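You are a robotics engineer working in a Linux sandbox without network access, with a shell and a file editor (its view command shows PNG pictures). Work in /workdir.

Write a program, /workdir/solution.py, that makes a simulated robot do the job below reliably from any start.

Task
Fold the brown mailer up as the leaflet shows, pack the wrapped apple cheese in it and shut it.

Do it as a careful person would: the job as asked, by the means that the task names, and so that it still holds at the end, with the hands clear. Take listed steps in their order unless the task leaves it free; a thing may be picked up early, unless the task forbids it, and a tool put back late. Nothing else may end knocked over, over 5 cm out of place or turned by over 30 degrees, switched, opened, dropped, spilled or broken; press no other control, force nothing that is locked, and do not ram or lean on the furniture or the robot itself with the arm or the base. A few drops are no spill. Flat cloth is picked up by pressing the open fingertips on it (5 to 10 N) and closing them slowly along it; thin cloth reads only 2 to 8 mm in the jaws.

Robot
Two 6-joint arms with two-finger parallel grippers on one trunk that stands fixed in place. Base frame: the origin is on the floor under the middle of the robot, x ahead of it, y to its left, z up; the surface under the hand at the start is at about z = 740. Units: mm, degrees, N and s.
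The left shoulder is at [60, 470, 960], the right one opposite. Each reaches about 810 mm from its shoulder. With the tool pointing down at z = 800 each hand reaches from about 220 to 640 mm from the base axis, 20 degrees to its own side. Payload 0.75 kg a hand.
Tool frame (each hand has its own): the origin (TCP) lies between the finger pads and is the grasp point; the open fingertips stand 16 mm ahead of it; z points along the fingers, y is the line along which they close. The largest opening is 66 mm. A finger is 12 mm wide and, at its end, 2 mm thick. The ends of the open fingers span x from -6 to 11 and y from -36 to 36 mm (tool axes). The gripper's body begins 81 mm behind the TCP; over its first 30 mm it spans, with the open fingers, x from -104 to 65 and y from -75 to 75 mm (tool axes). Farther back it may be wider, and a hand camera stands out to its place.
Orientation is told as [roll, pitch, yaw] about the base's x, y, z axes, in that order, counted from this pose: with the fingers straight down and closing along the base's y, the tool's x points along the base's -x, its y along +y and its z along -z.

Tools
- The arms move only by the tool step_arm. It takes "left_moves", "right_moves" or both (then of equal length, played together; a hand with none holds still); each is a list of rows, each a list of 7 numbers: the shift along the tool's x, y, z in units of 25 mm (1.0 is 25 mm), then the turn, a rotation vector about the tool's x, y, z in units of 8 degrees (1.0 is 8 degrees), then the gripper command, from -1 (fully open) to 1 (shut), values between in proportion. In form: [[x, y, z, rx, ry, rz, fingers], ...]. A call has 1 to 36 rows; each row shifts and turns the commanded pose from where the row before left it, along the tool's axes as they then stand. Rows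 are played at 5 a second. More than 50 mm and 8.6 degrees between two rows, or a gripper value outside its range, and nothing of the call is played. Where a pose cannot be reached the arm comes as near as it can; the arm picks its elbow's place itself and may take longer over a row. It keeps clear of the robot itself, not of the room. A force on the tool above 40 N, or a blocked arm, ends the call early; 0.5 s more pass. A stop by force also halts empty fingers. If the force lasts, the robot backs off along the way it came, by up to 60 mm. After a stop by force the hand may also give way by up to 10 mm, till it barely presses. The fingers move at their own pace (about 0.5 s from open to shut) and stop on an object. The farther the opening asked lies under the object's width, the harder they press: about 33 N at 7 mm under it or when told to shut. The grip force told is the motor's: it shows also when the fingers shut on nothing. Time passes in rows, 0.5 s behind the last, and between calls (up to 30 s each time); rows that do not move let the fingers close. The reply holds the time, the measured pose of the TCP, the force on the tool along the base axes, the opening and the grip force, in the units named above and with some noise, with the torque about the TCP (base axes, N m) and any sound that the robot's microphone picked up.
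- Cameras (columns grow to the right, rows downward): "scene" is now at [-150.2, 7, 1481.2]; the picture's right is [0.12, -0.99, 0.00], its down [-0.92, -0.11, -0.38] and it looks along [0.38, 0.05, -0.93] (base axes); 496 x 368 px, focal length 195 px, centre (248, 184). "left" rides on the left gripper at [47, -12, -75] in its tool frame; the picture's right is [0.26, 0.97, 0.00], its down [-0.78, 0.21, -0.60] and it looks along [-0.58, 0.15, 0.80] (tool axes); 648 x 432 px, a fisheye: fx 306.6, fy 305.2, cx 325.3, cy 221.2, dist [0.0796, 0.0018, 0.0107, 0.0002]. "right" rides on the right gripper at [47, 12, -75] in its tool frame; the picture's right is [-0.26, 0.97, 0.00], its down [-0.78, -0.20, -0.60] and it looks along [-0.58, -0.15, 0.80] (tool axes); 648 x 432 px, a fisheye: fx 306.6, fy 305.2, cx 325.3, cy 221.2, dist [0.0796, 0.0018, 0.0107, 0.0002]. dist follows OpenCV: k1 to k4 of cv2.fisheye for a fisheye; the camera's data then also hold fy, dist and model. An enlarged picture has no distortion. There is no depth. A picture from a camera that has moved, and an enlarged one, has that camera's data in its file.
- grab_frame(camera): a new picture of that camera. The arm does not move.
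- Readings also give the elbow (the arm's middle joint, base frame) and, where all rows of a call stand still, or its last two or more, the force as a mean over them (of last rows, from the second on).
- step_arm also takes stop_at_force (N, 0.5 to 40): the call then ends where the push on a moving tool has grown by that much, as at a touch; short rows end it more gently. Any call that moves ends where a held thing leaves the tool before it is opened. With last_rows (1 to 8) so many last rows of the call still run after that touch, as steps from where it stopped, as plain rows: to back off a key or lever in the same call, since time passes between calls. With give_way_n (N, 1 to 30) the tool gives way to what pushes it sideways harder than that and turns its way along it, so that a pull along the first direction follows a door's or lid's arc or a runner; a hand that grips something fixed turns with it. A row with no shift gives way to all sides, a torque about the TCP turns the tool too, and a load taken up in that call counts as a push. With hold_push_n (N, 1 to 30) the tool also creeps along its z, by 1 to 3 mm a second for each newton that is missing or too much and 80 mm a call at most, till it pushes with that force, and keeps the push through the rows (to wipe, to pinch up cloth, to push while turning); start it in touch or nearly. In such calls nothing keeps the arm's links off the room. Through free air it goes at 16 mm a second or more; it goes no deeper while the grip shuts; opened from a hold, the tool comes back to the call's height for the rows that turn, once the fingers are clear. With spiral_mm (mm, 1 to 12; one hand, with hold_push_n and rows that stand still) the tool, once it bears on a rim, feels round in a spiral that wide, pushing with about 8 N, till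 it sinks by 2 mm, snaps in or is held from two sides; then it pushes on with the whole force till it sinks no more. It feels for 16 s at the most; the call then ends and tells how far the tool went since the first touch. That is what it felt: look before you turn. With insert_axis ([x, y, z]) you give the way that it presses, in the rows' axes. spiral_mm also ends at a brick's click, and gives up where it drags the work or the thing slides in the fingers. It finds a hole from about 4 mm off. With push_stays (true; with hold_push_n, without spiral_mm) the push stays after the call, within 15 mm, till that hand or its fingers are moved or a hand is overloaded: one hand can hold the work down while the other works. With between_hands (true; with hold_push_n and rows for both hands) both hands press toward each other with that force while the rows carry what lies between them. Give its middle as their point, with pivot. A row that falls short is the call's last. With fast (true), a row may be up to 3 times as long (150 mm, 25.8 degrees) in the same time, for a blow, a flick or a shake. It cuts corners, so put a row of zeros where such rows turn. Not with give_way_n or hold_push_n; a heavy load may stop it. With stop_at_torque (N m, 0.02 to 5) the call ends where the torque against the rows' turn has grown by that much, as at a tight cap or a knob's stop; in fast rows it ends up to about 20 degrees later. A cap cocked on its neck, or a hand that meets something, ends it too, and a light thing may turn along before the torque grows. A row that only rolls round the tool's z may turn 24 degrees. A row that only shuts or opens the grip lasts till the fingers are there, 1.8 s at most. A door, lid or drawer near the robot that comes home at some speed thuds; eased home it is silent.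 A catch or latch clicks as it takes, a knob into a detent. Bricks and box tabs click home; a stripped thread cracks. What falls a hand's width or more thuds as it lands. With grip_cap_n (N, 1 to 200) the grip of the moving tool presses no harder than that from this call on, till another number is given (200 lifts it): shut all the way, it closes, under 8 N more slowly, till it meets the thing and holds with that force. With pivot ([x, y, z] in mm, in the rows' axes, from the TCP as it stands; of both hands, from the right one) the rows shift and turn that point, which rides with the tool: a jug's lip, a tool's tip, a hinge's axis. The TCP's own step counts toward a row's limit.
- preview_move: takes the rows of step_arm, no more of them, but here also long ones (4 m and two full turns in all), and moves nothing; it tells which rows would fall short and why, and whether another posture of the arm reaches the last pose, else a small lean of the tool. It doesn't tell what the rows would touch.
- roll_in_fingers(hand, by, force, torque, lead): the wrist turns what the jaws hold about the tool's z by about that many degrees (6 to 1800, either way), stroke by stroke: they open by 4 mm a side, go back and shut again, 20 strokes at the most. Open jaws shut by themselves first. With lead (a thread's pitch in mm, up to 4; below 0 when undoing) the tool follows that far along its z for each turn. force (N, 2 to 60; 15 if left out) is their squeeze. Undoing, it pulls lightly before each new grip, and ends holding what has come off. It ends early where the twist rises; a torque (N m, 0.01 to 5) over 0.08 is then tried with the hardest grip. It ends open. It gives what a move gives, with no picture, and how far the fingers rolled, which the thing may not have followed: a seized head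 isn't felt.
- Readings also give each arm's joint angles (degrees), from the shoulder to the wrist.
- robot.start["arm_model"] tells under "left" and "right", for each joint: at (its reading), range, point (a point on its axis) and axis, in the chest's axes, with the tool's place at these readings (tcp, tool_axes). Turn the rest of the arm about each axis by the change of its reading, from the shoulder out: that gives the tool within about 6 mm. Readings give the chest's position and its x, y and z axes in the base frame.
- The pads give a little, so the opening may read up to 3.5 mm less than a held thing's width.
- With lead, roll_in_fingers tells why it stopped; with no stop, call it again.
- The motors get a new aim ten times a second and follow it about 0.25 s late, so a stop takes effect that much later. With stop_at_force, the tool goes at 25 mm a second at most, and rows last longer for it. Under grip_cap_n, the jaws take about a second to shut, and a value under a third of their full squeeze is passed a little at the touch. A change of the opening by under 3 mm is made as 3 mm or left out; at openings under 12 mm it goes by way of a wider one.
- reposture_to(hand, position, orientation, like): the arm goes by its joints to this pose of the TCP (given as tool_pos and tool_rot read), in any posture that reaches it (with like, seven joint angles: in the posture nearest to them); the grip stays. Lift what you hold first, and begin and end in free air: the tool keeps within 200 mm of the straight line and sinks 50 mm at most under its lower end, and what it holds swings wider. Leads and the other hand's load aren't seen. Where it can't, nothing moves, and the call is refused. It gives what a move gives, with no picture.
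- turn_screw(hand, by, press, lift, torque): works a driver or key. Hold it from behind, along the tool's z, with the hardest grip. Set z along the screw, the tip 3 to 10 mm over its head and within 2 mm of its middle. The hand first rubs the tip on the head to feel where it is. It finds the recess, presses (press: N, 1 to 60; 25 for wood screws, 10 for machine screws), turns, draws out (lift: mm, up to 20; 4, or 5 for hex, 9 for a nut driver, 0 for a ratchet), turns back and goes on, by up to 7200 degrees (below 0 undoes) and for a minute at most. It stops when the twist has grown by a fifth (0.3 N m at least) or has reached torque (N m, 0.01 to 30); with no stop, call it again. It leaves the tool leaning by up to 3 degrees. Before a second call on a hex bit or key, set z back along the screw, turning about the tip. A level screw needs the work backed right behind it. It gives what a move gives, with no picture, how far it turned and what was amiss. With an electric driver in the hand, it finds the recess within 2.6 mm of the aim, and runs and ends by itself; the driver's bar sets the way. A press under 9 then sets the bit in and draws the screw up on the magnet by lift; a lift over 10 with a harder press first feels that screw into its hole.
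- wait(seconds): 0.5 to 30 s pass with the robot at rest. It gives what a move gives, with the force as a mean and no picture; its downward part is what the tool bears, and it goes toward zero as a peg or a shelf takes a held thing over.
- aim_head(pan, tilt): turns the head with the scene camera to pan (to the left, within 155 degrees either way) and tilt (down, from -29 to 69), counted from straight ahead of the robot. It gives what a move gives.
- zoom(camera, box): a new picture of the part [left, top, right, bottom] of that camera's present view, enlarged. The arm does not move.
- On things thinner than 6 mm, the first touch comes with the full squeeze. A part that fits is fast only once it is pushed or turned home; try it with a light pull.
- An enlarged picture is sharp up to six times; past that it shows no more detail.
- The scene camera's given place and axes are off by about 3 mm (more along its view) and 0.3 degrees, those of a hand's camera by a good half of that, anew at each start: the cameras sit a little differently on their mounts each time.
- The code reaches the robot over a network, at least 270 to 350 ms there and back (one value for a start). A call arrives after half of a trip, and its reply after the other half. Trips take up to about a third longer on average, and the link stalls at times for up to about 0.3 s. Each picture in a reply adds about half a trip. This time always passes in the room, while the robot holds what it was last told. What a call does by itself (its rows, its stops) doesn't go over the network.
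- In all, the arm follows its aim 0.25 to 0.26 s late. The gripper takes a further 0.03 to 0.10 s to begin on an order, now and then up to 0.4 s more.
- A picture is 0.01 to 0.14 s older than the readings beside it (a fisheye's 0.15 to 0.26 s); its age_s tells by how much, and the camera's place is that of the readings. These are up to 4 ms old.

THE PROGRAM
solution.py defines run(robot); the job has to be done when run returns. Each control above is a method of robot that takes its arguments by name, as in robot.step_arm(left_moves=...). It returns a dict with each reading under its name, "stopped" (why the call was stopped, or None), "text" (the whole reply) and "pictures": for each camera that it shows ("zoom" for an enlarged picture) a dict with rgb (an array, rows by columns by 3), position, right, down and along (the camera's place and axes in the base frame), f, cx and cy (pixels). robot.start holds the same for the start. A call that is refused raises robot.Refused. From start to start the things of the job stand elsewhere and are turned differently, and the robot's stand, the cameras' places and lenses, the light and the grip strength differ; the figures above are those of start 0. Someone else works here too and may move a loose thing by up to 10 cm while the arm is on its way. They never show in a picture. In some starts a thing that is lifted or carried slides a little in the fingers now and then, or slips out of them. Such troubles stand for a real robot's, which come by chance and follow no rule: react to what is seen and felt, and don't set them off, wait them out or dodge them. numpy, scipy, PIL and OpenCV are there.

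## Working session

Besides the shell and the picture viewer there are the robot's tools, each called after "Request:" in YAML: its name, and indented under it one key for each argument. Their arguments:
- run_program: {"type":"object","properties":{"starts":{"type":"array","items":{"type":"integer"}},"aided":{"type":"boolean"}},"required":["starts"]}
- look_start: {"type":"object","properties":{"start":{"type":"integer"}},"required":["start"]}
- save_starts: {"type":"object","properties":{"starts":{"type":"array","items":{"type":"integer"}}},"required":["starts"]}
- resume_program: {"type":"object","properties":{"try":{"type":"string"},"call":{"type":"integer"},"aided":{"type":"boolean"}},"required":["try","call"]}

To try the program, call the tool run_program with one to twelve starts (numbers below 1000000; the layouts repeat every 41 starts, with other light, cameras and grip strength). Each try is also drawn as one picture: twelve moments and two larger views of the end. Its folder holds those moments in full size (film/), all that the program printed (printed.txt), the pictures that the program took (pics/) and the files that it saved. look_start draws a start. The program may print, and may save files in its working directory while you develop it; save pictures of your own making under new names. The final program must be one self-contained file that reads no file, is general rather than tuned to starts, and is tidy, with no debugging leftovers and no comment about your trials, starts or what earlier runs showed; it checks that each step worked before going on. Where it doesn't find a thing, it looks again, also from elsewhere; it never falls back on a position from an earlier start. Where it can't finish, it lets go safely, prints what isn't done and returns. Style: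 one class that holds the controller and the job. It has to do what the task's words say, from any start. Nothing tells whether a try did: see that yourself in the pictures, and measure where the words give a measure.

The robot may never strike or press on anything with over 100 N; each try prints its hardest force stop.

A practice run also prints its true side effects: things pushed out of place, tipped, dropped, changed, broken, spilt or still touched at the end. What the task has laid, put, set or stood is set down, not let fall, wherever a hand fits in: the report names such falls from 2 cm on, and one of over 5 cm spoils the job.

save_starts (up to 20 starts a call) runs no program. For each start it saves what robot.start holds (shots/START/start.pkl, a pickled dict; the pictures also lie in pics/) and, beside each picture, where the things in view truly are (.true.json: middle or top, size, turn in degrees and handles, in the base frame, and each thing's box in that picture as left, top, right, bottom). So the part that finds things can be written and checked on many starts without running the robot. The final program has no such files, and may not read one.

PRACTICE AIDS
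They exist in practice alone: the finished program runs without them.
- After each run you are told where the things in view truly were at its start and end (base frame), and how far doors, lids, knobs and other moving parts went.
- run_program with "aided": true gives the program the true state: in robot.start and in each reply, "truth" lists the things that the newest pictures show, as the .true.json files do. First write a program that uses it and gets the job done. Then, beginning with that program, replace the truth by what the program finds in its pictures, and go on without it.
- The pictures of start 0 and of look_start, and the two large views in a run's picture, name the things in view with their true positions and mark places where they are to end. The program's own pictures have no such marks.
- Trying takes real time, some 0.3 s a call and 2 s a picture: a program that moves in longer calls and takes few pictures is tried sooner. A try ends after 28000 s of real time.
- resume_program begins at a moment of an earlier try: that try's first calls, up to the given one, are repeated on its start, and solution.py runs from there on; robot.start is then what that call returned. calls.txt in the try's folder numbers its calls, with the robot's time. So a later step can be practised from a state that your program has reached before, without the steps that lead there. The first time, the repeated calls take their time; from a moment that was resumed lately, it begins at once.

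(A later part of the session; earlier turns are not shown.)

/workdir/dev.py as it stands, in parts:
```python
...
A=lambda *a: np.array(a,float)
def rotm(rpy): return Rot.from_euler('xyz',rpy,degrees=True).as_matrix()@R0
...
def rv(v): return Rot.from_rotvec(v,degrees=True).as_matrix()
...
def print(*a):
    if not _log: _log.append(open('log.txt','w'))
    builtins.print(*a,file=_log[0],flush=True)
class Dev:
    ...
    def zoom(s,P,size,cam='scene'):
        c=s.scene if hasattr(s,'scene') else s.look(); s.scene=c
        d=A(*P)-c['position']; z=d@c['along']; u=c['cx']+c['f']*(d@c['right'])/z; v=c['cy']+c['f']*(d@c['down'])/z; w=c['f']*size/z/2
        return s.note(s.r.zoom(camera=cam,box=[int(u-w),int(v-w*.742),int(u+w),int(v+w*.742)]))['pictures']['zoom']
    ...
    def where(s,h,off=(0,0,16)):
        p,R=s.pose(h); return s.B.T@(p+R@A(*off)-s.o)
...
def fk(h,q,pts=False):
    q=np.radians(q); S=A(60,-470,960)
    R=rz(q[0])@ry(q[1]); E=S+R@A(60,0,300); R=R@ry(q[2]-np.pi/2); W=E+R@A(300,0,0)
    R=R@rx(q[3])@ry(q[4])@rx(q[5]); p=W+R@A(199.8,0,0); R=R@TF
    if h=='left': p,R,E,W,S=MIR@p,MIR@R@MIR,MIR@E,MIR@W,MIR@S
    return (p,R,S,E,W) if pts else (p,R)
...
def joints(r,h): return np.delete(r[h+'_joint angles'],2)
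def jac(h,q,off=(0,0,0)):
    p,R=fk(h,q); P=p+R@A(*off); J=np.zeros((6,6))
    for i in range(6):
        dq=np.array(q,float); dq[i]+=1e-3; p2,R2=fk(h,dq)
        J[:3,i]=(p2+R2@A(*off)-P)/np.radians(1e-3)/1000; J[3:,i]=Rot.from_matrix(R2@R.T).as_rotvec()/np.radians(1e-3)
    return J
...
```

View /workdir/pics/b.png

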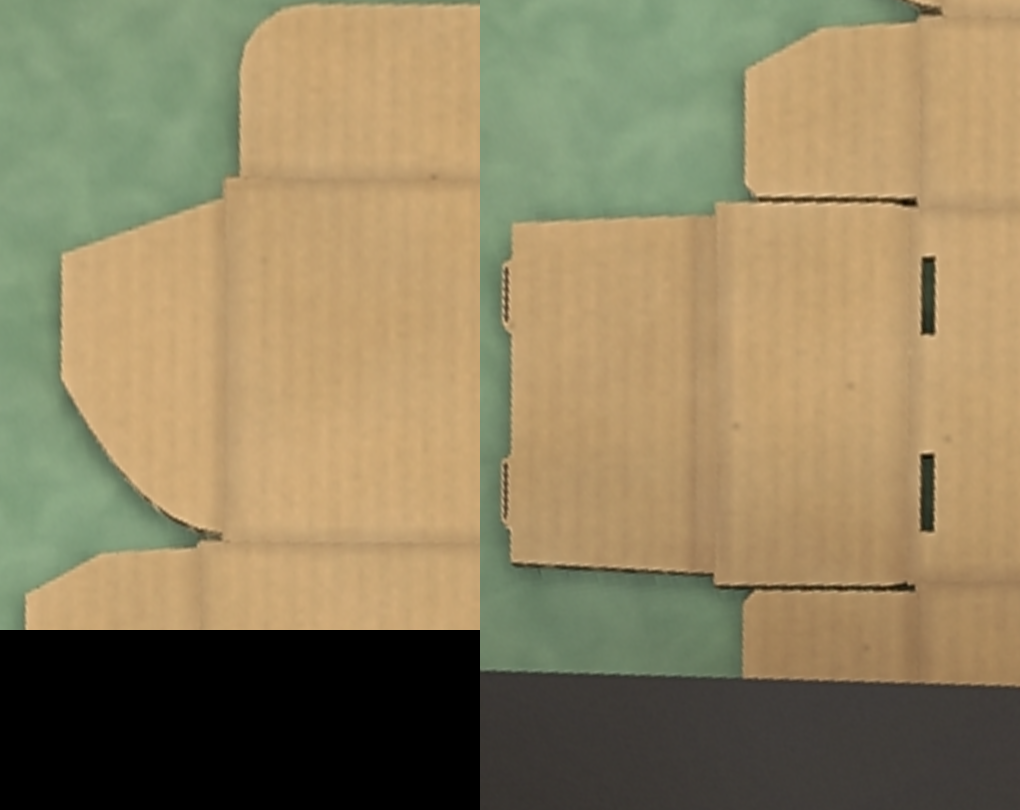

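View /workdir/pics/a.png

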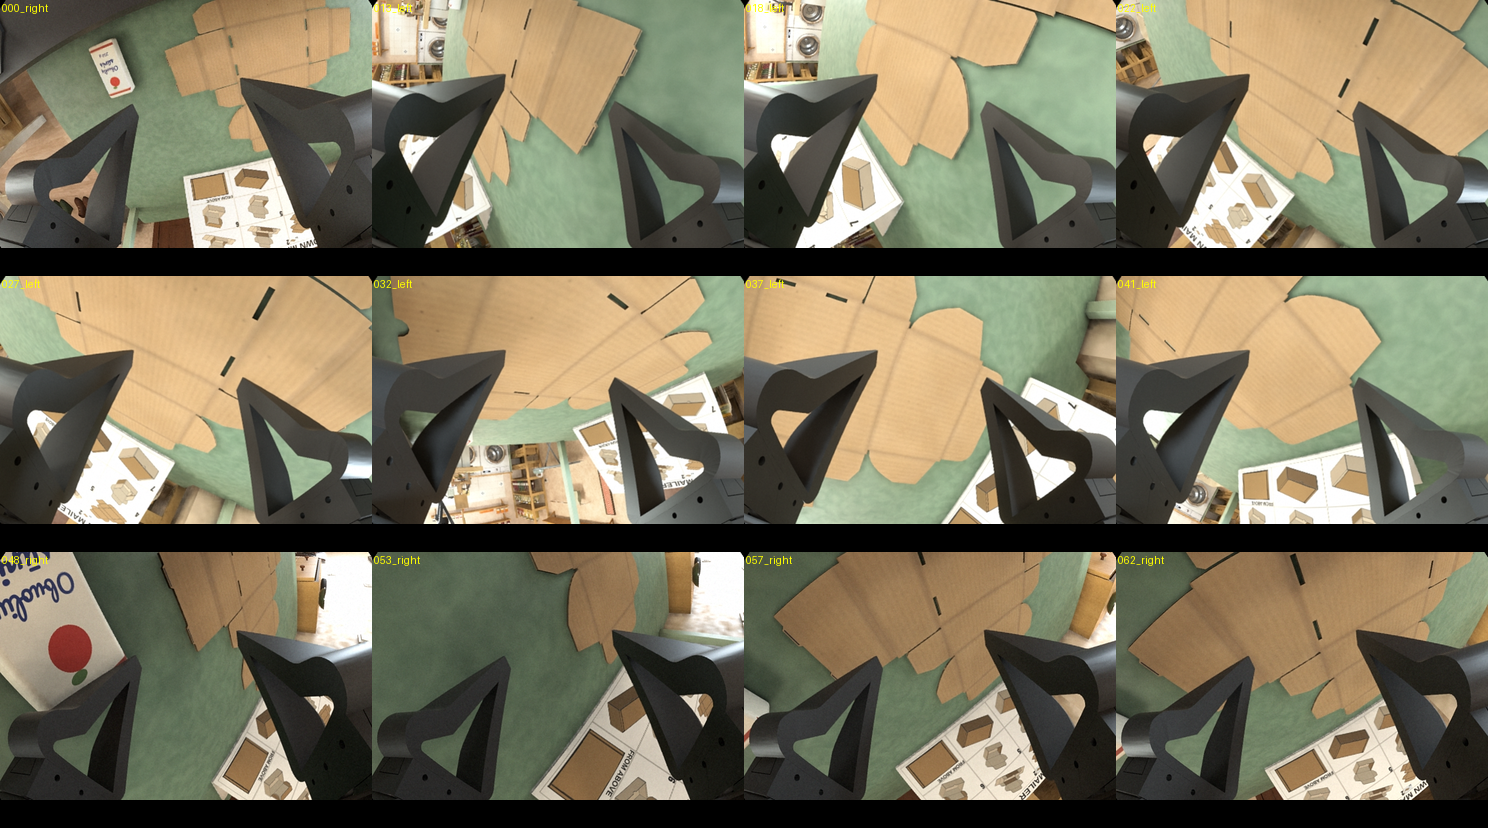

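```bash
cd /workdir && cat > vis.py <<'E'
import numpy as np, cv2, json
from PIL import Image
from dev import A, rv, unit, Rot
TABLE=740.; HALF=1.4
def _blank():
    """name: (parent, point on crease, crease axis, outline in the flat blank)"""
    both=lambda half: half+[(x,-y) for x,y in half[::-1]]
    P={'base':(None,(0,0,0),(0,0,1),both([(-61.5,98.2),(61.5,98.2)])),
       'front':('base',(-61.5,0,0),(0,1,0),both([(-113.5,1),(-116.5,8),(-124.5,11.5),(-124.5,95),(-61.5,95)])),
       'back':('base',(61.5,0,0),(0,-1,0),both([(61.5,95),(124.4,95)])),
       'lid':('back',(124.4,0,0),(0,-1,0),both([(124.4,87),(244.1,87)])),
       'tuck':('lid',(244.1,0,0),(0,-1,0),both([(244.1,82.5),(284,82.5),(293,80),(299.6,73.5),(302,64.5)]))}
    for n,s in(('L',1),('R',-1)):
        side=lambda pts,e=1: [(e*x,s*y) for x,y in pts]
        for wall,e in(('front',-1),('back',1)):
            P[wall+'ear'+n]=(wall,(0,s*95,0),(s,0,0),side([(65,95),(65,148),(68.5,152),(107,152),(120,128),(122,95)],e))
        P['outer'+n]=('base',(0,s*98.2,0),(s,0,0),side([(-63,98.2),(-63,161.4),(63,161.4),(63,98.2)]))
        P['top'+n]=('outer'+n,(0,s*161.4,0),(s,0,0),side([(-58.5,161.4),(-58.5,168.1),(58.5,168.1),(58.5,161.4)]))
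        P['inner'+n]=('top'+n,(0,s*168.1,0),(s,0,0),side([(-58.5,168.1),(-56,229),(-45,229),(-43,232),(-22,232),(-20,229),(20,229),(22,232),(43,232),(45,229),(56,229),(58.5,168.1)]))
        P['wing'+n]=('lid',(0,s*87,0),(s,0,0),side([(126.4,87),(128.4,95),(133.4,105),(141.3,115),(152.5,125),(178.5,141),(219.5,141),(238,87)]))
    return P
BLANK=_blank(); NAMES=list(BLANK)
def frames(st):
    """rotation and origin of every panel; st holds x, y, heading and the crease angles"""
    F={}
    for n,(parent,p,ax,_) in BLANK.items():
        if parent is None: F[n]=rv([0,0,st['heading']]),A(st['x'],st['y'],TABLE+HALF); continue
        R,o=F[parent]; Q=rv(A(*ax)*st.get(n,0)); F[n]=R@Q,o+R@(A(*p)-Q@A(*p))
    return F
def _samples():
    P,T,I=[],[],[]; masks=[]
    for i,(n,(_,_,_,poly)) in enumerate(BLANK.items()):
        poly=A(*poly)
        if cv2.contourArea(poly.astype('f4'),True)<0: poly=poly[::-1]
        m=np.zeros((920,1000),np.uint8); cv2.fillPoly(m,[np.round((poly[:,::-1]+(250,140))*2*16).astype('i4')],1,shift=4); masks.append(m)
        for a,b in zip(poly,np.roll(poly,-1,0)):
            L=np.linalg.norm(b-a); k=int(L/5)
            for t in (np.arange(k)+.5)/max(k,1): P.append([*(a+t*(b-a)),0]); T.append([*((b-a)/L),0]); I.append(i)
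    return A(*P),A(*T),np.array(I),masks
SP,ST,SI,MASKS=_samples(); SN=np.cross(ST,[0,0,1])
def place(F,P,I=SI,vec=False):
    R=np.array([F[n][0] for n in NAMES])[I]; o=np.array([F[n][1] for n in NAMES])[I]
    return np.einsum('nij,nj->ni',R,P)+(0 if vec else o)
def hits(F,eye,rays):
    """for each ray: the nearest panel it meets (-1: none) and how far along"""
    best=np.full(len(rays),np.inf); who=np.full(len(rays),-1)
    for i,n in enumerate(NAMES):
        R,o=F[n]; e=(eye-o)@R; d=rays@R; t=-e[2]/np.where(abs(d[:,2])<1e-9,1e-9,d[:,2])
        q=np.clip(np.round((e[:2]+t[:,None]*d[:,:2]+(140,250))*2),0,(919,999)).astype(int)
        ok=(t>0)&(t<best)&(MASKS[i][q[:,0],q[:,1]]>0); best[ok]=t[ok]; who[ok]=i
    return who,best
def project(c,P):
    q=(P-c['position'])@A(c['right'],c['down'],c['along']).T
    if c.get('dist') is not None:
        r=np.maximum(np.hypot(q[...,0],q[...,1]),1e-9); th=np.arctan2(r,q[...,2]); k=c['dist']
        m=th*(1+th**2*(k[0]+th**2*(k[1]+th**2*(k[2]+th**2*k[3]))))/r
    else: m=1/np.maximum(q[...,2],1e-6)
    return q[...,:2]*m[...,None]*(c['f'],c.get('fy') or c['f'])+(c['cx'],c['cy'])
def load(f):
    c=json.load(open(f[:-3]+'json')); c['rgb']=np.array(Image.open(f).convert('RGB'))
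    for k in('position','right','down','along'): c[k]=A(*c[k])
    return c
def moved(c,about,d,w):
    R=rv(w); return {**c,'position':about+d+R@(c['position']-about),**{k:R@c[k] for k in('right','down','along')}}
def pick(img,uv):
    return cv2.remap(img,uv[...,0].astype('f4'),uv[...,1].astype('f4'),cv2.INTER_LINEAR,borderMode=cv2.BORDER_CONSTANT,borderValue=0)
def colours(c):
    im=cv2.GaussianBlur(c['rgb'].astype('f4'),(0,0),.8)+4; r,g,b=im.transpose(2,0,1)
    return (r-g)/(r+g),(g-b)/(g+b),im.mean(2)
def draw(c,st,out=None,col=(255,0,255)):
    im=c['rgb'].copy() if out is None else out; F=frames(st); P=place(F,SP); who,t=hits(F,c['position'],P-c['position'])
    vis=t>1-4/np.linalg.norm(P-c['position'],axis=1)
    for u,v in project(c,P[vis]):
        if 0<=u<im.shape[1]-1 and 0<=v<im.shape[0]-1: im[int(round(v)),int(round(u))]=col
    return im
E
cat > he.py <<'E'
from vis import *
import glob,pickle,sys
from dev import rotm,joints,fk,ik
def outline(c,st):
    F=frames(st); P=place(F,SP); N=place(F,SN,vec=True); Z=place(F,np.tile([0,0,1.],(len(SP),1)),vec=True); e=c['position']
    free=hits(F,e,P+3*N-e)[0]<0
    P=P+Z*HALF*np.sign(((P-e)*Z).sum(1)*((P-e)*N).sum(1))[:,None]*-1
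    return P[free],place(F,ST,vec=True)[free],N[free]
def fitcam(c,st,tip):
    a,b,l=colours(c); card=((a>.035)&(b>.05)).astype('f4'); green=((a<-.03)&(b>.02)).astype('f4'); x=np.zeros(6)
    P,T,N=outline(c,st)
    for rng in(50,50,40,30,20,12,8,5,4,4):
        cam=lambda x: moved(c,tip,x[:3],x[3:]); cc=cam(x); uv=project(cc,P); t=project(cc,P+T*.5)-uv; n=t[:,::-1]*(1,-1); n/=np.linalg.norm(n,axis=1)[:,None]
        n*=np.sign(((project(cc,P+N*.5)-uv)*n).sum(1))[:,None]
        s=np.arange(-rng-4,rng+4.1,.5); L=uv[:,None]+s[None,:,None]*n[:,None]; C,G,Aa=pick(card,L),pick(green,L),pick(a,L)
        sc=np.minimum(C[:,:-16],G[:,16:])*np.maximum(Aa[:,6:-10]-Aa[:,10:-6],0); s=s[8:-8]
        k=(sc*np.exp(-(s/rng)**2*.5)).argmax(1); ok=sc[np.arange(len(k)),k]>.03; r=s[k]
        J=np.stack([((project(cam(x+e*.01),P)-uv)*n).sum(1)/.01 for e in np.eye(6)],1)[ok]; r=r[ok]; dx=np.zeros(6); pr=np.diag(1/A(12,12,12,5,5,5)**2)
        for it in range(6):
            sig=max(rng/6,.7); w=1/(1+((r-J@dx)/sig)**2)/sig**2/4; H=J.T@(J*w[:,None])+pr; dx=np.linalg.solve(H,J.T@(w*r)-pr@x)
        x+=dx
    return x,ok.sum(),np.median(abs(r-J@dx)),np.sqrt(np.diag(np.linalg.inv(H))),cam(x)
if __name__=='__main__':
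  st={'x':320.,'y':117.3,'heading':1.5}; out=[]
  for run in sorted(glob.glob('runs/021*')):
    rec=pickle.load(open(run+'/rec.pkl','rb')); ims=[]
    print(run)
    for f in sorted(glob.glob(run+'/pics/*zoom.png'))[:1]:
        x,n,res,sd,cc=fitcam(load(f),st,A(320,117,741)); print('scene',x,n,round(res,2),sd)
    for h,o in(('left',0),('right',15)):
        for i,f in enumerate(sorted(glob.glob(run+f'/pics/*{h}.png'))[1:]):
            c=load(f); r=rec[o+i][0]; R=rotm(r[h+'_tool_rot']); tip=A(*r[h+'_tool_pos'])+R[:,2]*16
            x,n,res,sd,cc=fitcam(c,st,tip); ims.append(draw(cc,st)); q=joints(r,h); out.append((run,h,q,x,sd,n,res))
            if i<8 or i in(10,11): print(h[0],q,'d',x[:3],'w',x[3:],n,round(res,1),sd[:3].max().round(1))
  pickle.dump(out,open('he.pkl','wb'))
  Image.fromarray(np.vstack([np.hstack([ims[0],ims[4]]),np.hstack([ims[14],ims[18]])])).save('pics/a.png')
E
time python3 he.py
```

```text
runs/021_start121
scene [-3.1  1.  -7.  -0.2 -0.1 -0.2] 258 0.03 [0.7 0.3 0.9 0.2 0.1 0.1]
l [ -9.6  18.2 140.2  63.9  56.3 -62.8] d [-0.4 -6.4  4. ] w [-1.6  4.8  1.1] 184 0.0 0.4
l [ -9.5  25.2 139.6  68.4  54.3 -70.1] d [ 0.2 -7.6  4.9] w [-1.9  4.7  1.3] 178 0.0 0.3
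l [ 14.2  15.6 139.3  80.4  48.8 -54.6] d [-1.5 -6.   3. ] w [-1.2  4.9  0.9] 197 0.0 0.3
l [  5.5  34.  106.6  64.5  57.6 -40.3] d [-3.8 -5.3  2. ] w [-0.5  5.   0.8] 140 0.1 0.4
l [ 31.8   9.9 129.1  39.   34.9   0.9] d [-3.1  0.4 -2.9] w [0.9 4.  2.6] 168 0.0 0.3
l [ 37.8   3.6 140.6  71.4  13.3 -29.9] d [-1.8 -5.7 -2.9] w [-1.5  3.8  1.5] 159 0.0 0.4
l [ 48.9  12.9 116.2  -0.8  51.1  49.5] d [ 2.   8.6 -2.4] w [2.7 0.5 4.1] 142 0.1 0.6
l [ 49.2  10.9 134.6 -23.5   5.9  72.4] d [ 4.2  6.9 -6.3] w [1.1 2.  3.8] 137 0.0 0.6
l [ 55.9  12.4 117.7 -27.2  44.4  33.6] d [ 6.4  7.7 -1.4] w [ 1.3 -0.8  4.7] 136 0.0 0.9
l [ 47.7  37.6  71.3 -20.3  80.9 -29.3] d [2.5 7.  0.2] w [ 2.2 -1.8  5.1] 127 0.0 1.2
r [ 26.5  20.8 134.5  92.   42.7 -55.2] d [10.6 -7.5 -0.1] w [-0.1  0.7 -6. ] 144 0.1 1.7
r [ 27.2  24.9 133.1  98.5  45.2 -62.8] d [10.3 -7.7 -1.6] w [-0.2  0.8 -6. ] 150 0.0 1.5
r [ 42.7  25.3 120.3  93.6  34.2 -39.3] d [12.  -4.8  1.5] w [ 0.7  1.2 -6.1] 175 0.0 0.4
r [ 27.3  40.8  92.8  70.5  45.9 -24.5] d [11.5 -6.3  5.1] w [ 1.7  0.9 -6. ] 102 0.1 1.1
r [ 52.   27.5 101.6  26.3  36.1  32.9] d [4.6 4.2 5.8] w [ 3.3  1.1 -5.2] 161 0.4 0.4
r [ 58.6  22.6 111.5   4.2  13.   54.9] d [3.8 1.2 6.6] w [ 3.9  1.6 -4.9] 159 0.0 0.6
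r [61.9 36.9 76.2 -0.9 67.6 62.1] d [-5.3  7.6  1.4] w [ 3.8  1.8 -3.7] 134 0.1 0.8
r [ 64.4  31.8  99.9 -23.5  23.8  83.9] d [-1.9  3.4  4.4] w [ 4.   2.6 -4.1] 163 0.1 0.3
r [ 66.2  30.1  90.8 -15.   52.2  58.9] d [-6.1  5.4  1.3] w [ 4.   2.3 -3.6] 137 0.4 0.8
r [50.7 51.  49.6 -2.7 87.3 -8.2] d [-5.5  7.5  0.8] w [ 4.1  1.1 -3.2] 163 0.0 0.4
runs/021_start39
scene [  3.8   3.8 -12.7   0.1  -0.2   0.2] 256 0.05 [0.6 0.3 0.9 0.2 0.1 0.1]
l [ -9.2  18.1 140.3  64.5  56.2 -63.1] d [ 0.9 -5.5  6. ] w [-1.5  5.1  1.2] 179 0.1 0.4
l [ -9.2  24.8 139.8  68.6  54.2 -70.1] d [ 1.8 -6.4  6.8] w [-1.7  4.8  1.5] 147 0.0 0.4
l [ 14.3  15.3 139.4  80.5  48.6 -54.4] d [-0.5 -4.9  5. ] w [-1.2  5.1  0.9] 188 0.0 0.4
l [  5.6  33.8 106.8  64.6  57.4 -40.3] d [-2.2 -4.2  3.9] w [-0.4  5.3  0.8] 138 0.0 0.4
l [ 31.6  10.  129.1  39.1  35.1   0.5] d [-1.8  0.   0.7] w [0.9 4.2 2.7] 170 0.1 0.3
l [ 37.9   3.8 140.7  73.1  13.  -31.3] d [-1.2 -6.1 -0. ] w [-1.6  4.1  1.7] 150 0.0 0.4
l [ 48.8  12.9 116.2  -0.9  51.1  49.4] d [3.4 6.2 0.7] w [2.8 0.6 4.3] 132 0.0 0.8
l [ 49.3  11.  134.7 -24.2   5.7  73.1] d [ 4.2  6.3 -3.3] w [1.1 2.2 3.8] 132 0.0 0.5
l [ 55.6  12.8 117.4 -27.9  44.   31.9] d [6.1 5.6 1.6] w [ 1.3 -0.8  5. ] 147 0.0 0.9
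l [ 47.7  38.6  69.8 -20.9  81.3 -30.9] d [3.1 4.7 2.7] w [ 2.  -2.   5.1] 134 0.1 1.1
r [ 26.8  21.1 134.1  91.9  42.6 -54.9] d [ 7.5 -9.4  2.2] w [-0.   0.6 -6. ] 138 0.0 1.0
r [ 27.4  24.9 133.   98.3  44.9 -62.5] d [  7.8 -10.    1.1] w [-0.2  0.7 -6. ] 149 0.0 1.5
r [ 42.6  25.3 120.7  94.   34.3 -39.9] d [ 9.4 -7.4  4.5] w [ 0.7  1.  -6.1] 176 0.0 0.4
r [ 27.3  40.5  93.4  70.8  45.8 -24.9] d [ 8.9 -8.4  7.9] w [ 1.7  0.7 -6. ] 105 0.0 1.1
r [ 52.2  27.6 101.7  26.7  35.7  32.4] d [2.3 3.4 9.4] w [ 3.3  1.1 -5.3] 165 0.0 0.4
r [ 58.6  22.7 111.3   4.7  13.2  54.5] d [0.4 0.4 9.1] w [ 3.8  1.6 -4.9] 166 0.0 0.6
r [61.8 36.7 76.6 -0.9 67.3 62.1] d [-7.7  7.9  5.2] w [ 3.7  1.7 -3.7] 126 0.1 0.9
r [ 64.6  32.   99.9 -24.6  24.   85.2] d [-5.4  2.5  6.7] w [ 3.9  2.6 -4.1] 166 0.0 0.3
r [ 66.   30.2  90.8 -15.   51.8  58.4] d [-9.1  4.8  3.8] w [ 4.   2.2 -3.6] 137 0.0 0.8
r [50.8 52.5 46.9 -2.9 88.9 -8.6] d [-6.8  5.   4.8] w [ 4.2  1.2 -3.1] 166 0.0 0.4
runs/021_start80
scene [ 3.3 -1.2 -2.1 -0.  -0.4 -0.4] 256 0.01 [0.7 0.3 0.9 0.2 0.1 0.1]
l [ -9.4  17.7 140.9  64.2  56.  -63.2] d [ 1.3 -6.8  4.5] w [-1.5  4.8  1.3] 134 0.0 0.4
l [ -9.1  25.2 140.2  69.3  53.7 -70.9] d [ 2.4 -7.3  5.7] w [-1.8  4.7  1.5] 117 0.0 0.3
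l [ 14.4  15.  139.4  80.2  48.5 -53.9] d [ 0.  -6.5  3.1] w [-1.1  4.8  1. ] 145 0.0 0.5
l [  5.6  34.5 106.2  64.6  57.1 -40.4] d [-1.6 -5.6  2.5] w [-0.5  5.2  1.1] 106 0.0 0.4
l [ 31.5  10.2 128.7  39.1  35.1   0.3] d [-1.5 -0.4 -1.6] w [1.1 3.9 2.6] 150 0.1 0.3
l [ 37.9   3.7 140.6  72.2  13.  -29.8] d [-0.4 -6.1 -1.2] w [-1.5  3.9  1.8] 149 0.0 0.4
l [ 48.7  12.9 116.   -0.8  51.3  49.2] d [ 3.8  7.  -0.6] w [2.6 0.5 4.2] 138 0.1 0.7
l [ 49.4  11.1 134.6 -25.1   6.   74.3] d [ 5.6  5.6 -4.3] w [1.2 2.  4.1] 127 0.0 0.6
l [ 56.   12.3 117.7 -27.6  44.4  33.3] d [7.5 5.1 0.8] w [ 1.3 -0.9  4.9] 141 0.0 1.0
l [ 47.8  37.8  70.6 -20.1  81.3 -29.4] d [3.2 4.3 1.6] w [ 1.9 -2.1  5. ] 129 0.4 1.1
r [ 26.6  20.8 134.7  92.3  43.  -55.7] d [10.  -7.7 -2.8] w [-0.1  0.8 -6.1] 149 0.0 1.0
r [ 27.4  25.1 133.2  99.   45.4 -63.5] d [10.4 -7.9 -3.3] w [-0.3  1.  -6. ] 151 0.0 1.5
r [ 42.6  25.2 120.8  94.1  34.5 -40.1] d [11.8 -5.5 -0.7] w [ 0.6  1.3 -6.1] 178 0.0 0.4
r [ 27.   40.5  93.5  70.9  46.2 -25.4] d [10.9 -6.7  3.7] w [ 1.6  0.9 -6. ] 101 0.0 1.0
r [ 52.1  27.7 101.6  26.9  35.6  32.3] d [4.7 2.9 4.1] w [ 3.2  1.2 -5.4] 166 0.0 0.4
r [ 58.7  22.9 111.1   4.7  13.3  54.8] d [4.  0.6 4.6] w [ 3.8  1.7 -4.9] 160 0.0 0.5
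r [61.7 36.6 76.7 -0.9 67.3 61.8] d [-5.3  5.7  0.6] w [ 3.7  1.9 -3.9] 133 0.1 0.7
r [ 64.6  31.9  99.7 -24.3  24.2  85.2] d [-1.5  2.6  3.1] w [ 3.9  2.7 -4.2] 164 0.0 0.3
r [ 66.1  29.9  91.  -15.2  52.2  58.1] d [-5.4  3.4 -0.2] w [ 4.   2.5 -3.8] 134 0.0 0.8
r [50.9 51.7 47.9 -3.  88.6 -8.9] d [-4.5  5.4 -0.7] w [ 3.9  1.1 -3.3] 169 0.0 0.4
real	0m4.748s
user	0m4.530s
sys	0m0.231s
```

View /workdir/pics/a.png

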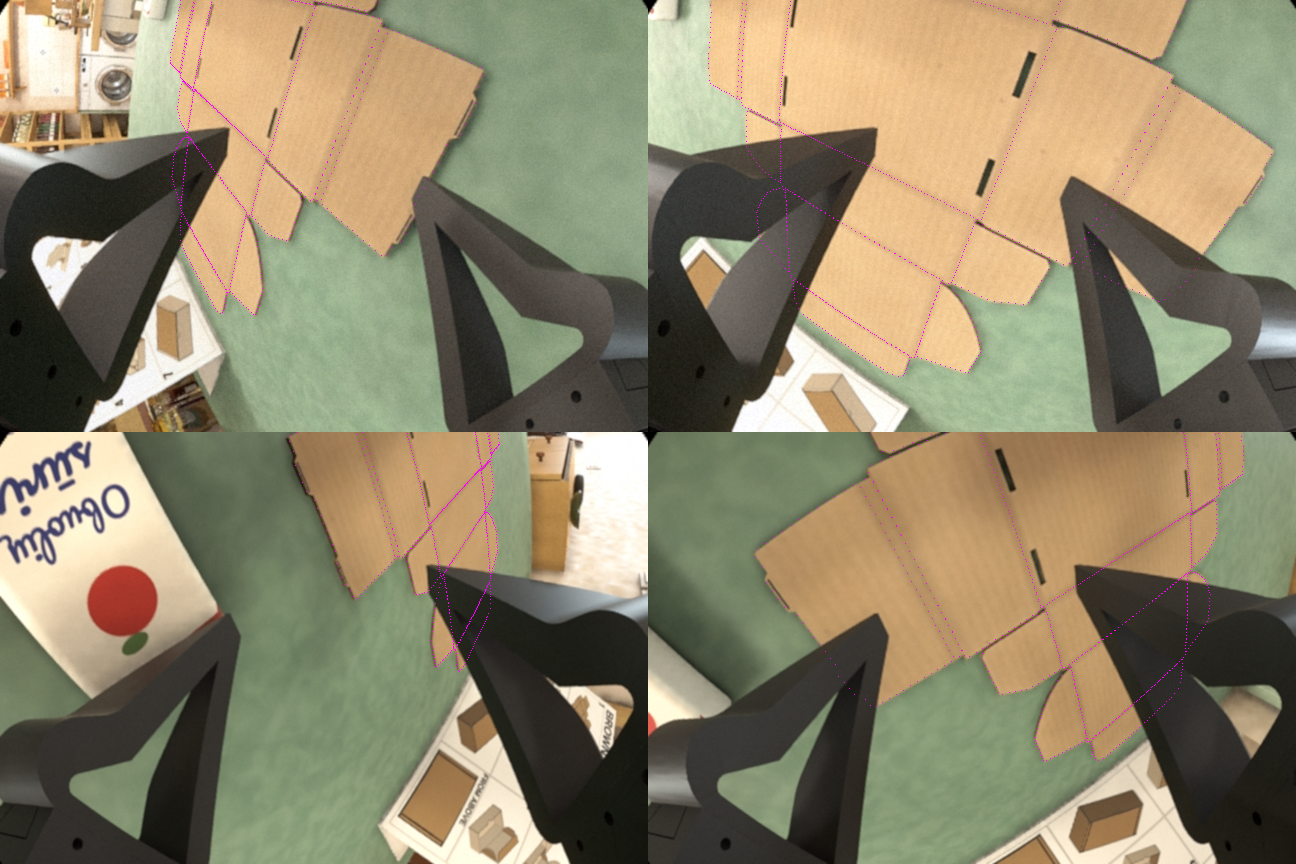

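```bash
cd /workdir && cat > he2.py <<'E'
from dev import *
import builtins; print=builtins.print
np.set_printoptions(precision=2)
D=pickle.load(open('he.pkl','rb'))
def grav(h,q):
    # rough gravity torques: masses at elbow, wrist, gripper
    def U(q):
        p,R,S,E,W=fk(h,q,True); g=p+R@A(-10,0,-110)
        return 9.81e-3*(0.8*(S+E)[2]/2+.3*E[2]+.6*(E+W)[2]/2+.9*g[2])
    return A(*[(U(q+e*1e-3)-U(q))/np.radians(1e-3) for e in np.eye(6)])
if __name__=='__main__':
  for run in sorted({d[0] for d in D}):
    for h in('left','right'):
      S=[d for d in D if d[0]==run and d[1]==h and d[4][:3].max()<1.3 and d[6]<.3]
      for model in('q','q+mount','q+mount+flex'):
        M=[];y=[]
        for _,_,q,x,sd,n,res in S:
            J=jac(h,q,(0,0,16)); J[:3]*=1000*np.pi/180; p,R=fk(h,q); cols=[J]
            if 'mount' in model: cols.append(np.vstack([R,np.zeros((3,3))]))
            if 'flex' in model: cols.append(J@np.diag(-grav(h,q))[:,1:5])
            W=A(1,1,1,6,6,6); M.append(np.hstack(cols)*W[:,None]); y.append(x*W)
        M=np.vstack(M);y=np.hstack(y); th=np.linalg.lstsq(M,y,rcond=None)[0]; r=(y-M@th).reshape(-1,6)/W
        print(run[-3:],h[0],len(S),model,th,'rms',r.std(0))
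E
python3 he2.py
```

```text
121 l 13 q [-0.16  0.91 -1.18 -1.44  2.5   5.  ] rms [3.55 3.51 3.66 0.35 0.63 0.12]
121 l 13 q+mount [-0.   -0.   -0.28 -1.44  2.46  5.13 -4.84  1.27  3.12] rms [3.88 2.08 3.47 0.37 0.6  0.13]
121 l 13 q+mount+flex [-0.16  1.86 -0.15 -1.38  2.52  4.87 -4.38  0.23  2.55 -0.27 -0.16 -0.22 -0.3 ] rms [3.65 1.96 2.59 0.35 0.44 0.12]
121 r 9 q [-0.61 -0.85  0.85  3.67 -2.23  1.79] rms [0.76 2.24 0.98 0.16 0.17 0.13]
121 r 9 q+mount [-0.73 -0.54  0.35  3.69 -2.13  1.69  3.15 -0.92 -0.77] rms [1.48 1.8  1.5  0.12 0.15 0.11]
121 r 9 q+mount+flex [-0.71 -1.45  0.29  3.69 -2.14  1.71  3.15 -1.24 -0.83  0.12  0.02 -0.01  0.07] rms [1.53 1.78 1.21 0.12 0.14 0.11]
t39 l 12 q [-0.11  0.88 -1.2  -1.61  2.68  5.46] rms [0.92 2.33 1.09 0.13 0.22 0.18]
t39 l 12 q+mount [-0.07  0.49 -0.57 -1.64  2.6   5.47 -4.75 -1.22 -0.24] rms [1.49 1.77 1.29 0.13 0.2  0.18]
t39 l 12 q+mount+flex [-0.07  1.29 -0.88 -1.69  2.61  5.5  -4.76 -1.44 -0.39 -0.14  0.12 -0.35  0.02] rms [1.42 1.75 0.94 0.14 0.14 0.19]
t39 r 12 q [-0.52 -1.79  2.    3.62 -2.4   1.81] rms [5.19 5.87 5.24 0.72 0.84 0.14]
t39 r 12 q+mount [-1.17 -1.01  1.17  3.62 -2.37  1.26  8.42  3.32 -2.19] rms [5.2  3.91 4.94 0.68 0.85 0.15]
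t39 r 12 q+mount+flex [-1.26  1.45 -0.2   3.63 -2.44  1.16  8.5   4.5  -3.02 -0.3   0.46  0.35 -0.76] rms [5.02 3.69 4.76 0.64 0.85 0.13]
t80 l 12 q [-0.17  0.93 -1.39 -1.47  2.51  5.19] rms [3.42 3.77 3.41 0.38 0.62 0.13]
t80 l 12 q+mount [ 0.04  0.08 -0.39 -1.42  2.42  5.3  -6.42  0.73  2.02] rms [4.05 1.99 3.2  0.38 0.6  0.14]
t80 l 12 q+mount+flex [-0.02  2.73 -0.44 -1.47  2.57  5.26 -5.38  0.39  1.39 -0.42 -0.15 -0.16 -0.03] rms [3.42 1.93 1.83 0.25 0.41 0.13]
t80 r 13 q [-0.69 -1.06  1.44  3.55 -2.4   1.9 ] rms [6.87 5.88 7.51 0.99 1.23 0.16]
t80 r 13 q+mount [-1.12 -1.2   1.39  3.52 -2.41  1.58  5.49  1.82  2.54] rms [6.82 5.41 7.3  0.97 1.24 0.17]
t80 r 13 q+mount+flex [-1.19  3.12 -1.18  3.49 -2.46  1.54  5.22  3.21  1.89 -0.55  0.87  0.7  -0.59] rms [6.5  5.19 6.78 0.9  1.19 0.12]
```

```bash
cd /workdir && cat > he3.py <<'E'
from he2 import *
np.set_printoptions(precision=1)
for run in ('runs/021_start39','runs/021_start121'):
    for h in('left','right'):
      S=[d for d in D if d[0]==run and d[1]==h and d[4][:3].max()<1.8]
      M=[];y=[]
      for _,_,q,x,sd,n,res in S:
            J=jac(h,q,(0,0,16)); J[:3]*=1000*np.pi/180; p,R=fk(h,q); cols=[J,np.vstack([R,np.zeros((3,3))]),np.vstack([np.eye(3),np.zeros((3,3))])]
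            W=A(1,1,1,6,6,6); M.append(np.hstack(cols)*W[:,None]); y.append(x*W)
      M=np.vstack(M);y=np.hstack(y); w=np.ones(len(y)); pr=np.diag(1/A(2,2,2,4,4,4,4,4,4,3,3,3)**2)
      for i in range(20):
          th=np.linalg.solve(M.T@(M*w[:,None])+pr,M.T@(w*y)); r=(y-M@th).reshape(-1,6); w=np.repeat(1/(1+(r**2).sum(1)/9),6)
      print(run,h,th)
      for d,e in zip(S,r/W): print('   ',d[2].round(),e,grav(h,d[2]))
E
python3 he3.py
```

```text
runs/021_start39 left [ 0.2  0.3 -0.2 -1.5  2.5  5.5 -1.4 -1.  -1.4  6.7 -1.1  0.3]
    [ -9.  18. 140.  64.  56. -63.] [ 1.1 -0.  -0.   0.2 -0.   0. ] [ 0.  -4.5 -1.3  0.2  0.5 -0.1]
    [ -9.  25. 140.  69.  54. -70.] [ 1.2 -0.3  0.1  0.2 -0.1  0.2] [ 0.  -4.8 -0.9  0.2  0.6 -0.1]
    [ 14.  15. 139.  80.  49. -54.] [ 0.5  0.  -0.2  0.1  0.  -0.1] [ 0.  -4.7 -1.7  0.2  0.5 -0.1]
    [  6.  34. 107.  65.  57. -40.] [ 0.2 -0.6  1.3  0.2 -0.2  0. ] [ 0.  -7.1 -2.4  0.4  0.4 -0.1]
    [ 32.  10. 129.  39.  35.   0.] [-0.2 -0.4  0.7 -0.1  0.1  0. ] [ 0.  -4.9 -2.5  0.2 -0.1 -0. ]
    [ 38.   4. 141.  73.  13. -31.] [ 0.3  0.2 -1.   0.3  0.1 -0.1] [ 0.  -4.2 -2.5  0.1 -0.  -0. ]
    [ 49.  13. 116.  -1.  51.  49.] [-1.4 -0.3 -0.2  0.1 -0.1 -0.1] [ 0.  -5.5 -2.8 -0.1 -0.1  0. ]
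    [ 49.  11. 135. -24.   6.  73.] [-1.   0.7 -0.9  0.1  0.  -0.2] [ 0.  -4.9 -2.4 -0.1 -0.4 -0. ]
    [  57.   10.  140. -105.    8.  174.] [-0.   0.6 -0.9 -0.1  0.3  0.5] [ 0.  -4.6 -2.2 -0.1  0.3 -0. ]
    [  58.   10.  140. -108.    9.   88.] [ 1.4  1.5 -0.1  0.  -0.1  0.2] [ 0.  -4.6 -2.2 -0.   0.2  0. ]
    [ 56.  13. 117. -28.  44.  32.] [-0.9 -0.1 -0.1  0.3 -0.2  0.1] [ 0.  -5.6 -2.9 -0.2 -0.1  0. ]
    [ 48.  39.  70. -21.  81. -31.] [-0.3 -0.9 -0.4 -0.  -0.4 -0.1] [ 0.  -8.4 -3.3 -0.2  0.1  0. ]
    [ 40.  66.  15.   1. 116. -12.] [-7.5  7.  -6.1  0.5  1.2 -0.5] [ 0.  -9.8 -3.3  0.   0.2 -0. ]
    [ 24.  34.  81.  16.  63. -43.] [ 1.2 -1.3  2.7  0.4 -0.1 -0.1] [ 0.  -8.  -3.3  0.2 -0.1 -0. ]
runs/021_start39 right [-1.1 -0.7  0.3  3.6 -2.   1.4  2.4  0.5 -3.7 -6.3 -0.9 -3.1]
    [ 27.  21. 134.  92.  43. -55.] [-1.3 -0.9 -0.5  0.1  0.1  0.1] [ 0.  -5.4 -1.8  0.2  0.5 -0.1]
    [ 27.  25. 133.  98.  45. -62.] [-1.5 -0.6 -0.7  0.2 -0.   0. ] [ 0.  -5.6 -1.7  0.2  0.5 -0.1]
    [ 43.  25. 121.  94.  34. -40.] [-0.1 -0.2 -0.5  0.2 -0.  -0. ] [ 0.  -6.4 -2.4  0.2  0.4 -0.1]
    [ 27.  40.  93.  71.  46. -25.] [-0.8 -1.5 -1.5  0.   0.  -0.2] [ 0.  -8.1 -2.9  0.4  0.2 -0.1]
    [ 52.  28. 102.  27.  36.  32.] [ 0.8  0.  -0.4  0.2  0.2  0. ] [ 0.  -7.2 -3.   0.1 -0.2 -0. ]
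    [ 59.  23. 111.   5.  13.  54.] [ 0.7  0.4  0.2  0.   0.1 -0. ] [ 0.  -6.7 -3.  -0.  -0.5 -0. ]
    [62. 37. 77. -1. 67. 62.] [ 0.4  0.  -0.4 -0.  -0.   0.2] [ 0.  -8.2 -3.3 -0.1 -0.   0. ]
    [ 65.  32. 100. -25.  24.  85.] [ 0.7  0.5  0.8 -0.1  0.2 -0. ] [ 0.  -7.5 -3.  -0.2 -0.3 -0. ]
    [ 75.  30. 107. -62.  25. 157.] [ 0.4  1.3  0.8 -0.1  0.1  0. ] [ 0.  -7.2 -2.8 -0.3  0.1 -0. ]
    [ 76.  30. 106. -61.  25.  83.] [-0.4  0.9  0.9  0.1 -0.1  0. ] [ 0.  -7.2 -2.9 -0.2 -0.   0. ]
    [ 66.  30.  91. -15.  52.  58.] [0.5 0.2 0.4 0.  0.1 0.2] [ 0.  -7.6 -3.2 -0.2 -0.1  0. ]
    [51. 52. 47. -3. 89. -9.] [-1.1 -1.  -0.2  0.   0.2 -0.2] [ 0.  -9.4 -3.5 -0.   0.   0. ]
    [ 43.  69.  14.  16. 105.   9.] [ 5.3  4.1  8.3  1.4 -1.1 -0.2] [  0.  -10.   -3.5   0.2   0.   -0. ]
    [ 33.  33.  97.  35.  41. -34.] [-19.1 -14.8 -16.   -1.9   2.7  -0.1] [ 0.  -7.6 -3.   0.2 -0.1 -0. ]
runs/021_start121 left [ 0.1  0.1 -0.  -1.5  2.5  5.2 -1.1 -0.8  1.4  5.7 -0.5 -0.8]
    [-10.  18. 140.  64.  56. -63.] [ 1.2  0.2  0.4  0.1 -0.1 -0. ] [ 0.  -4.5 -1.3  0.2  0.5 -0.1]
    [-10.  25. 140.  68.  54. -70.] [ 0.9 -0.3  0.4  0.1  0.   0.1] [ 0.  -4.8 -0.9  0.2  0.6 -0.1]
    [ 14.  16. 139.  80.  49. -55.] [ 0.8 -0.   0.1  0.1  0.1 -0. ] [ 0.  -4.7 -1.7  0.2  0.5 -0.1]
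    [  6.  34. 107.  64.  58. -40.] [-0.1 -0.9  1.3  0.1 -0.1  0.1] [ 0.  -7.1 -2.4  0.4  0.4 -0.1]
    [ 32.  10. 129.  39.  35.   1.] [-0.1 -0.4  0.3 -0.1  0.1  0.1] [ 0.  -4.9 -2.6  0.2 -0.1 -0. ]
    [ 38.   4. 141.  71.  13. -30.] [ 0.2  0.3 -0.7  0.3 -0.  -0.2] [ 0.  -4.2 -2.5  0.1 -0.1 -0. ]
    [ 49.  13. 116.  -1.  51.  50.] [-1.5  0.4 -0.   0.  -0.3 -0.1] [ 0.  -5.5 -2.8 -0.1 -0.1  0. ]
    [ 49.  11. 135. -24.   6.  72.] [-0.9  0.5 -0.7  0.1 -0.1 -0. ] [ 0.  -4.9 -2.4 -0.1 -0.4 -0. ]
    [  58.   10.  140. -100.    9.  172.] [-0.5  0.3 -0.9  0.1  0.   0.2] [ 0.  -4.6 -2.2 -0.1  0.3 -0. ]
    [  59.   10.  141. -102.   10.   85.] [ 1.4  1.1 -0.2 -0.   0.   0.2] [ 0.  -4.6 -2.2 -0.1  0.2  0. ]
    [ 56.  12. 118. -27.  44.  34.] [-0.7 -0.1  0.   0.2 -0.2  0. ] [ 0.  -5.6 -2.9 -0.2 -0.1  0. ]
    [ 48.  38.  71. -20.  81. -29.] [-0.6 -1.3 -0.2  0.1 -0.3 -0. ] [ 0.  -8.3 -3.3 -0.2  0.1  0. ]
    [ 39.  64.  18.   4. 114.  -9.] [-11.3   9.6 -15.5   2.1   2.7  -0.4] [ 0.  -9.8 -3.4  0.1  0.1 -0. ]
    [ 24.  33.  84.  18.  62. -41.] [14.2 -5.6 12.1 -1.2 -2.3 -0.3] [ 0.  -7.9 -3.3  0.2 -0.1 -0. ]
runs/021_start121 right [-0.9 -0.8  0.3  3.6 -2.   1.6 -0.4  0.1 -1.2 -5.1 -0.9 -3.9]
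    [ 26.  21. 134.  92.  43. -55.] [-1.1 -1.   0.1  0.   0.   0. ] [ 0.  -5.3 -1.8  0.2  0.5 -0.1]
    [ 27.  25. 133.  98.  45. -63.] [-1.9 -0.4 -0.7  0.2 -0.  -0. ] [ 0.  -5.6 -1.7  0.2  0.5 -0.1]
    [ 43.  25. 120.  94.  34. -39.] [-0.3  0.4 -0.7  0.2 -0.   0. ] [ 0.  -6.4 -2.5  0.2  0.3 -0.1]
    [ 27.  41.  93.  70.  46. -24.] [-1.  -2.  -1.5  0.1  0.1 -0.1] [ 0.  -8.1 -2.9  0.4  0.2 -0.1]
    [ 52.  28. 102.  26.  36.  33.] [ 0.5 -0.2 -0.6  0.2  0.1  0.1] [ 0.  -7.2 -3.   0.1 -0.2 -0. ]
    [ 59.  23. 112.   4.  13.  55.] [ 0.9  0.2  0.2  0.   0.  -0. ] [ 0.  -6.7 -3.  -0.  -0.5 -0. ]
    [62. 37. 76. -1. 68. 62.] [ 0.1 -0.2 -0.8  0.1  0.   0.2] [ 0.  -8.2 -3.3 -0.1 -0.   0. ]
    [ 64.  32. 100. -24.  24.  84.] [ 0.7  0.8  0.7 -0.   0.1  0. ] [ 0.  -7.5 -3.  -0.2 -0.3 -0. ]
    [ 75.  30. 107. -62.  25. 158.] [ 0.5  1.4  0.9 -0.   0.1  0. ] [ 0.  -7.1 -2.8 -0.3  0.1 -0. ]
    [ 76.  30. 107. -62.  25.  84.] [-0.3  1.7  1.4  0.1 -0.   0. ] [ 0.  -7.2 -2.8 -0.2  0.   0. ]
    [ 66.  30.  91. -15.  52.  59.] [ 0.3 -0.   0.6  0.1  0.1  0.2] [ 0.  -7.6 -3.2 -0.2 -0.1  0. ]
    [51. 51. 50. -3. 87. -8.] [-1.4 -1.  -0.5 -0.   0.1 -0.1] [ 0.  -9.3 -3.4 -0.   0.   0. ]
    [ 41.  70.  14.  21. 104.  14.] [ 3.2  2.2  0.2  0.1  0.1 -0.3] [  0.  -10.   -3.5   0.3   0.   -0. ]
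    [ 33.  33.  99.  40.  39. -32.] [-0.3 -3.  -0.1  0.2  0.5  0.1] [ 0.  -7.5 -2.9  0.2 -0.1 -0. ]
```

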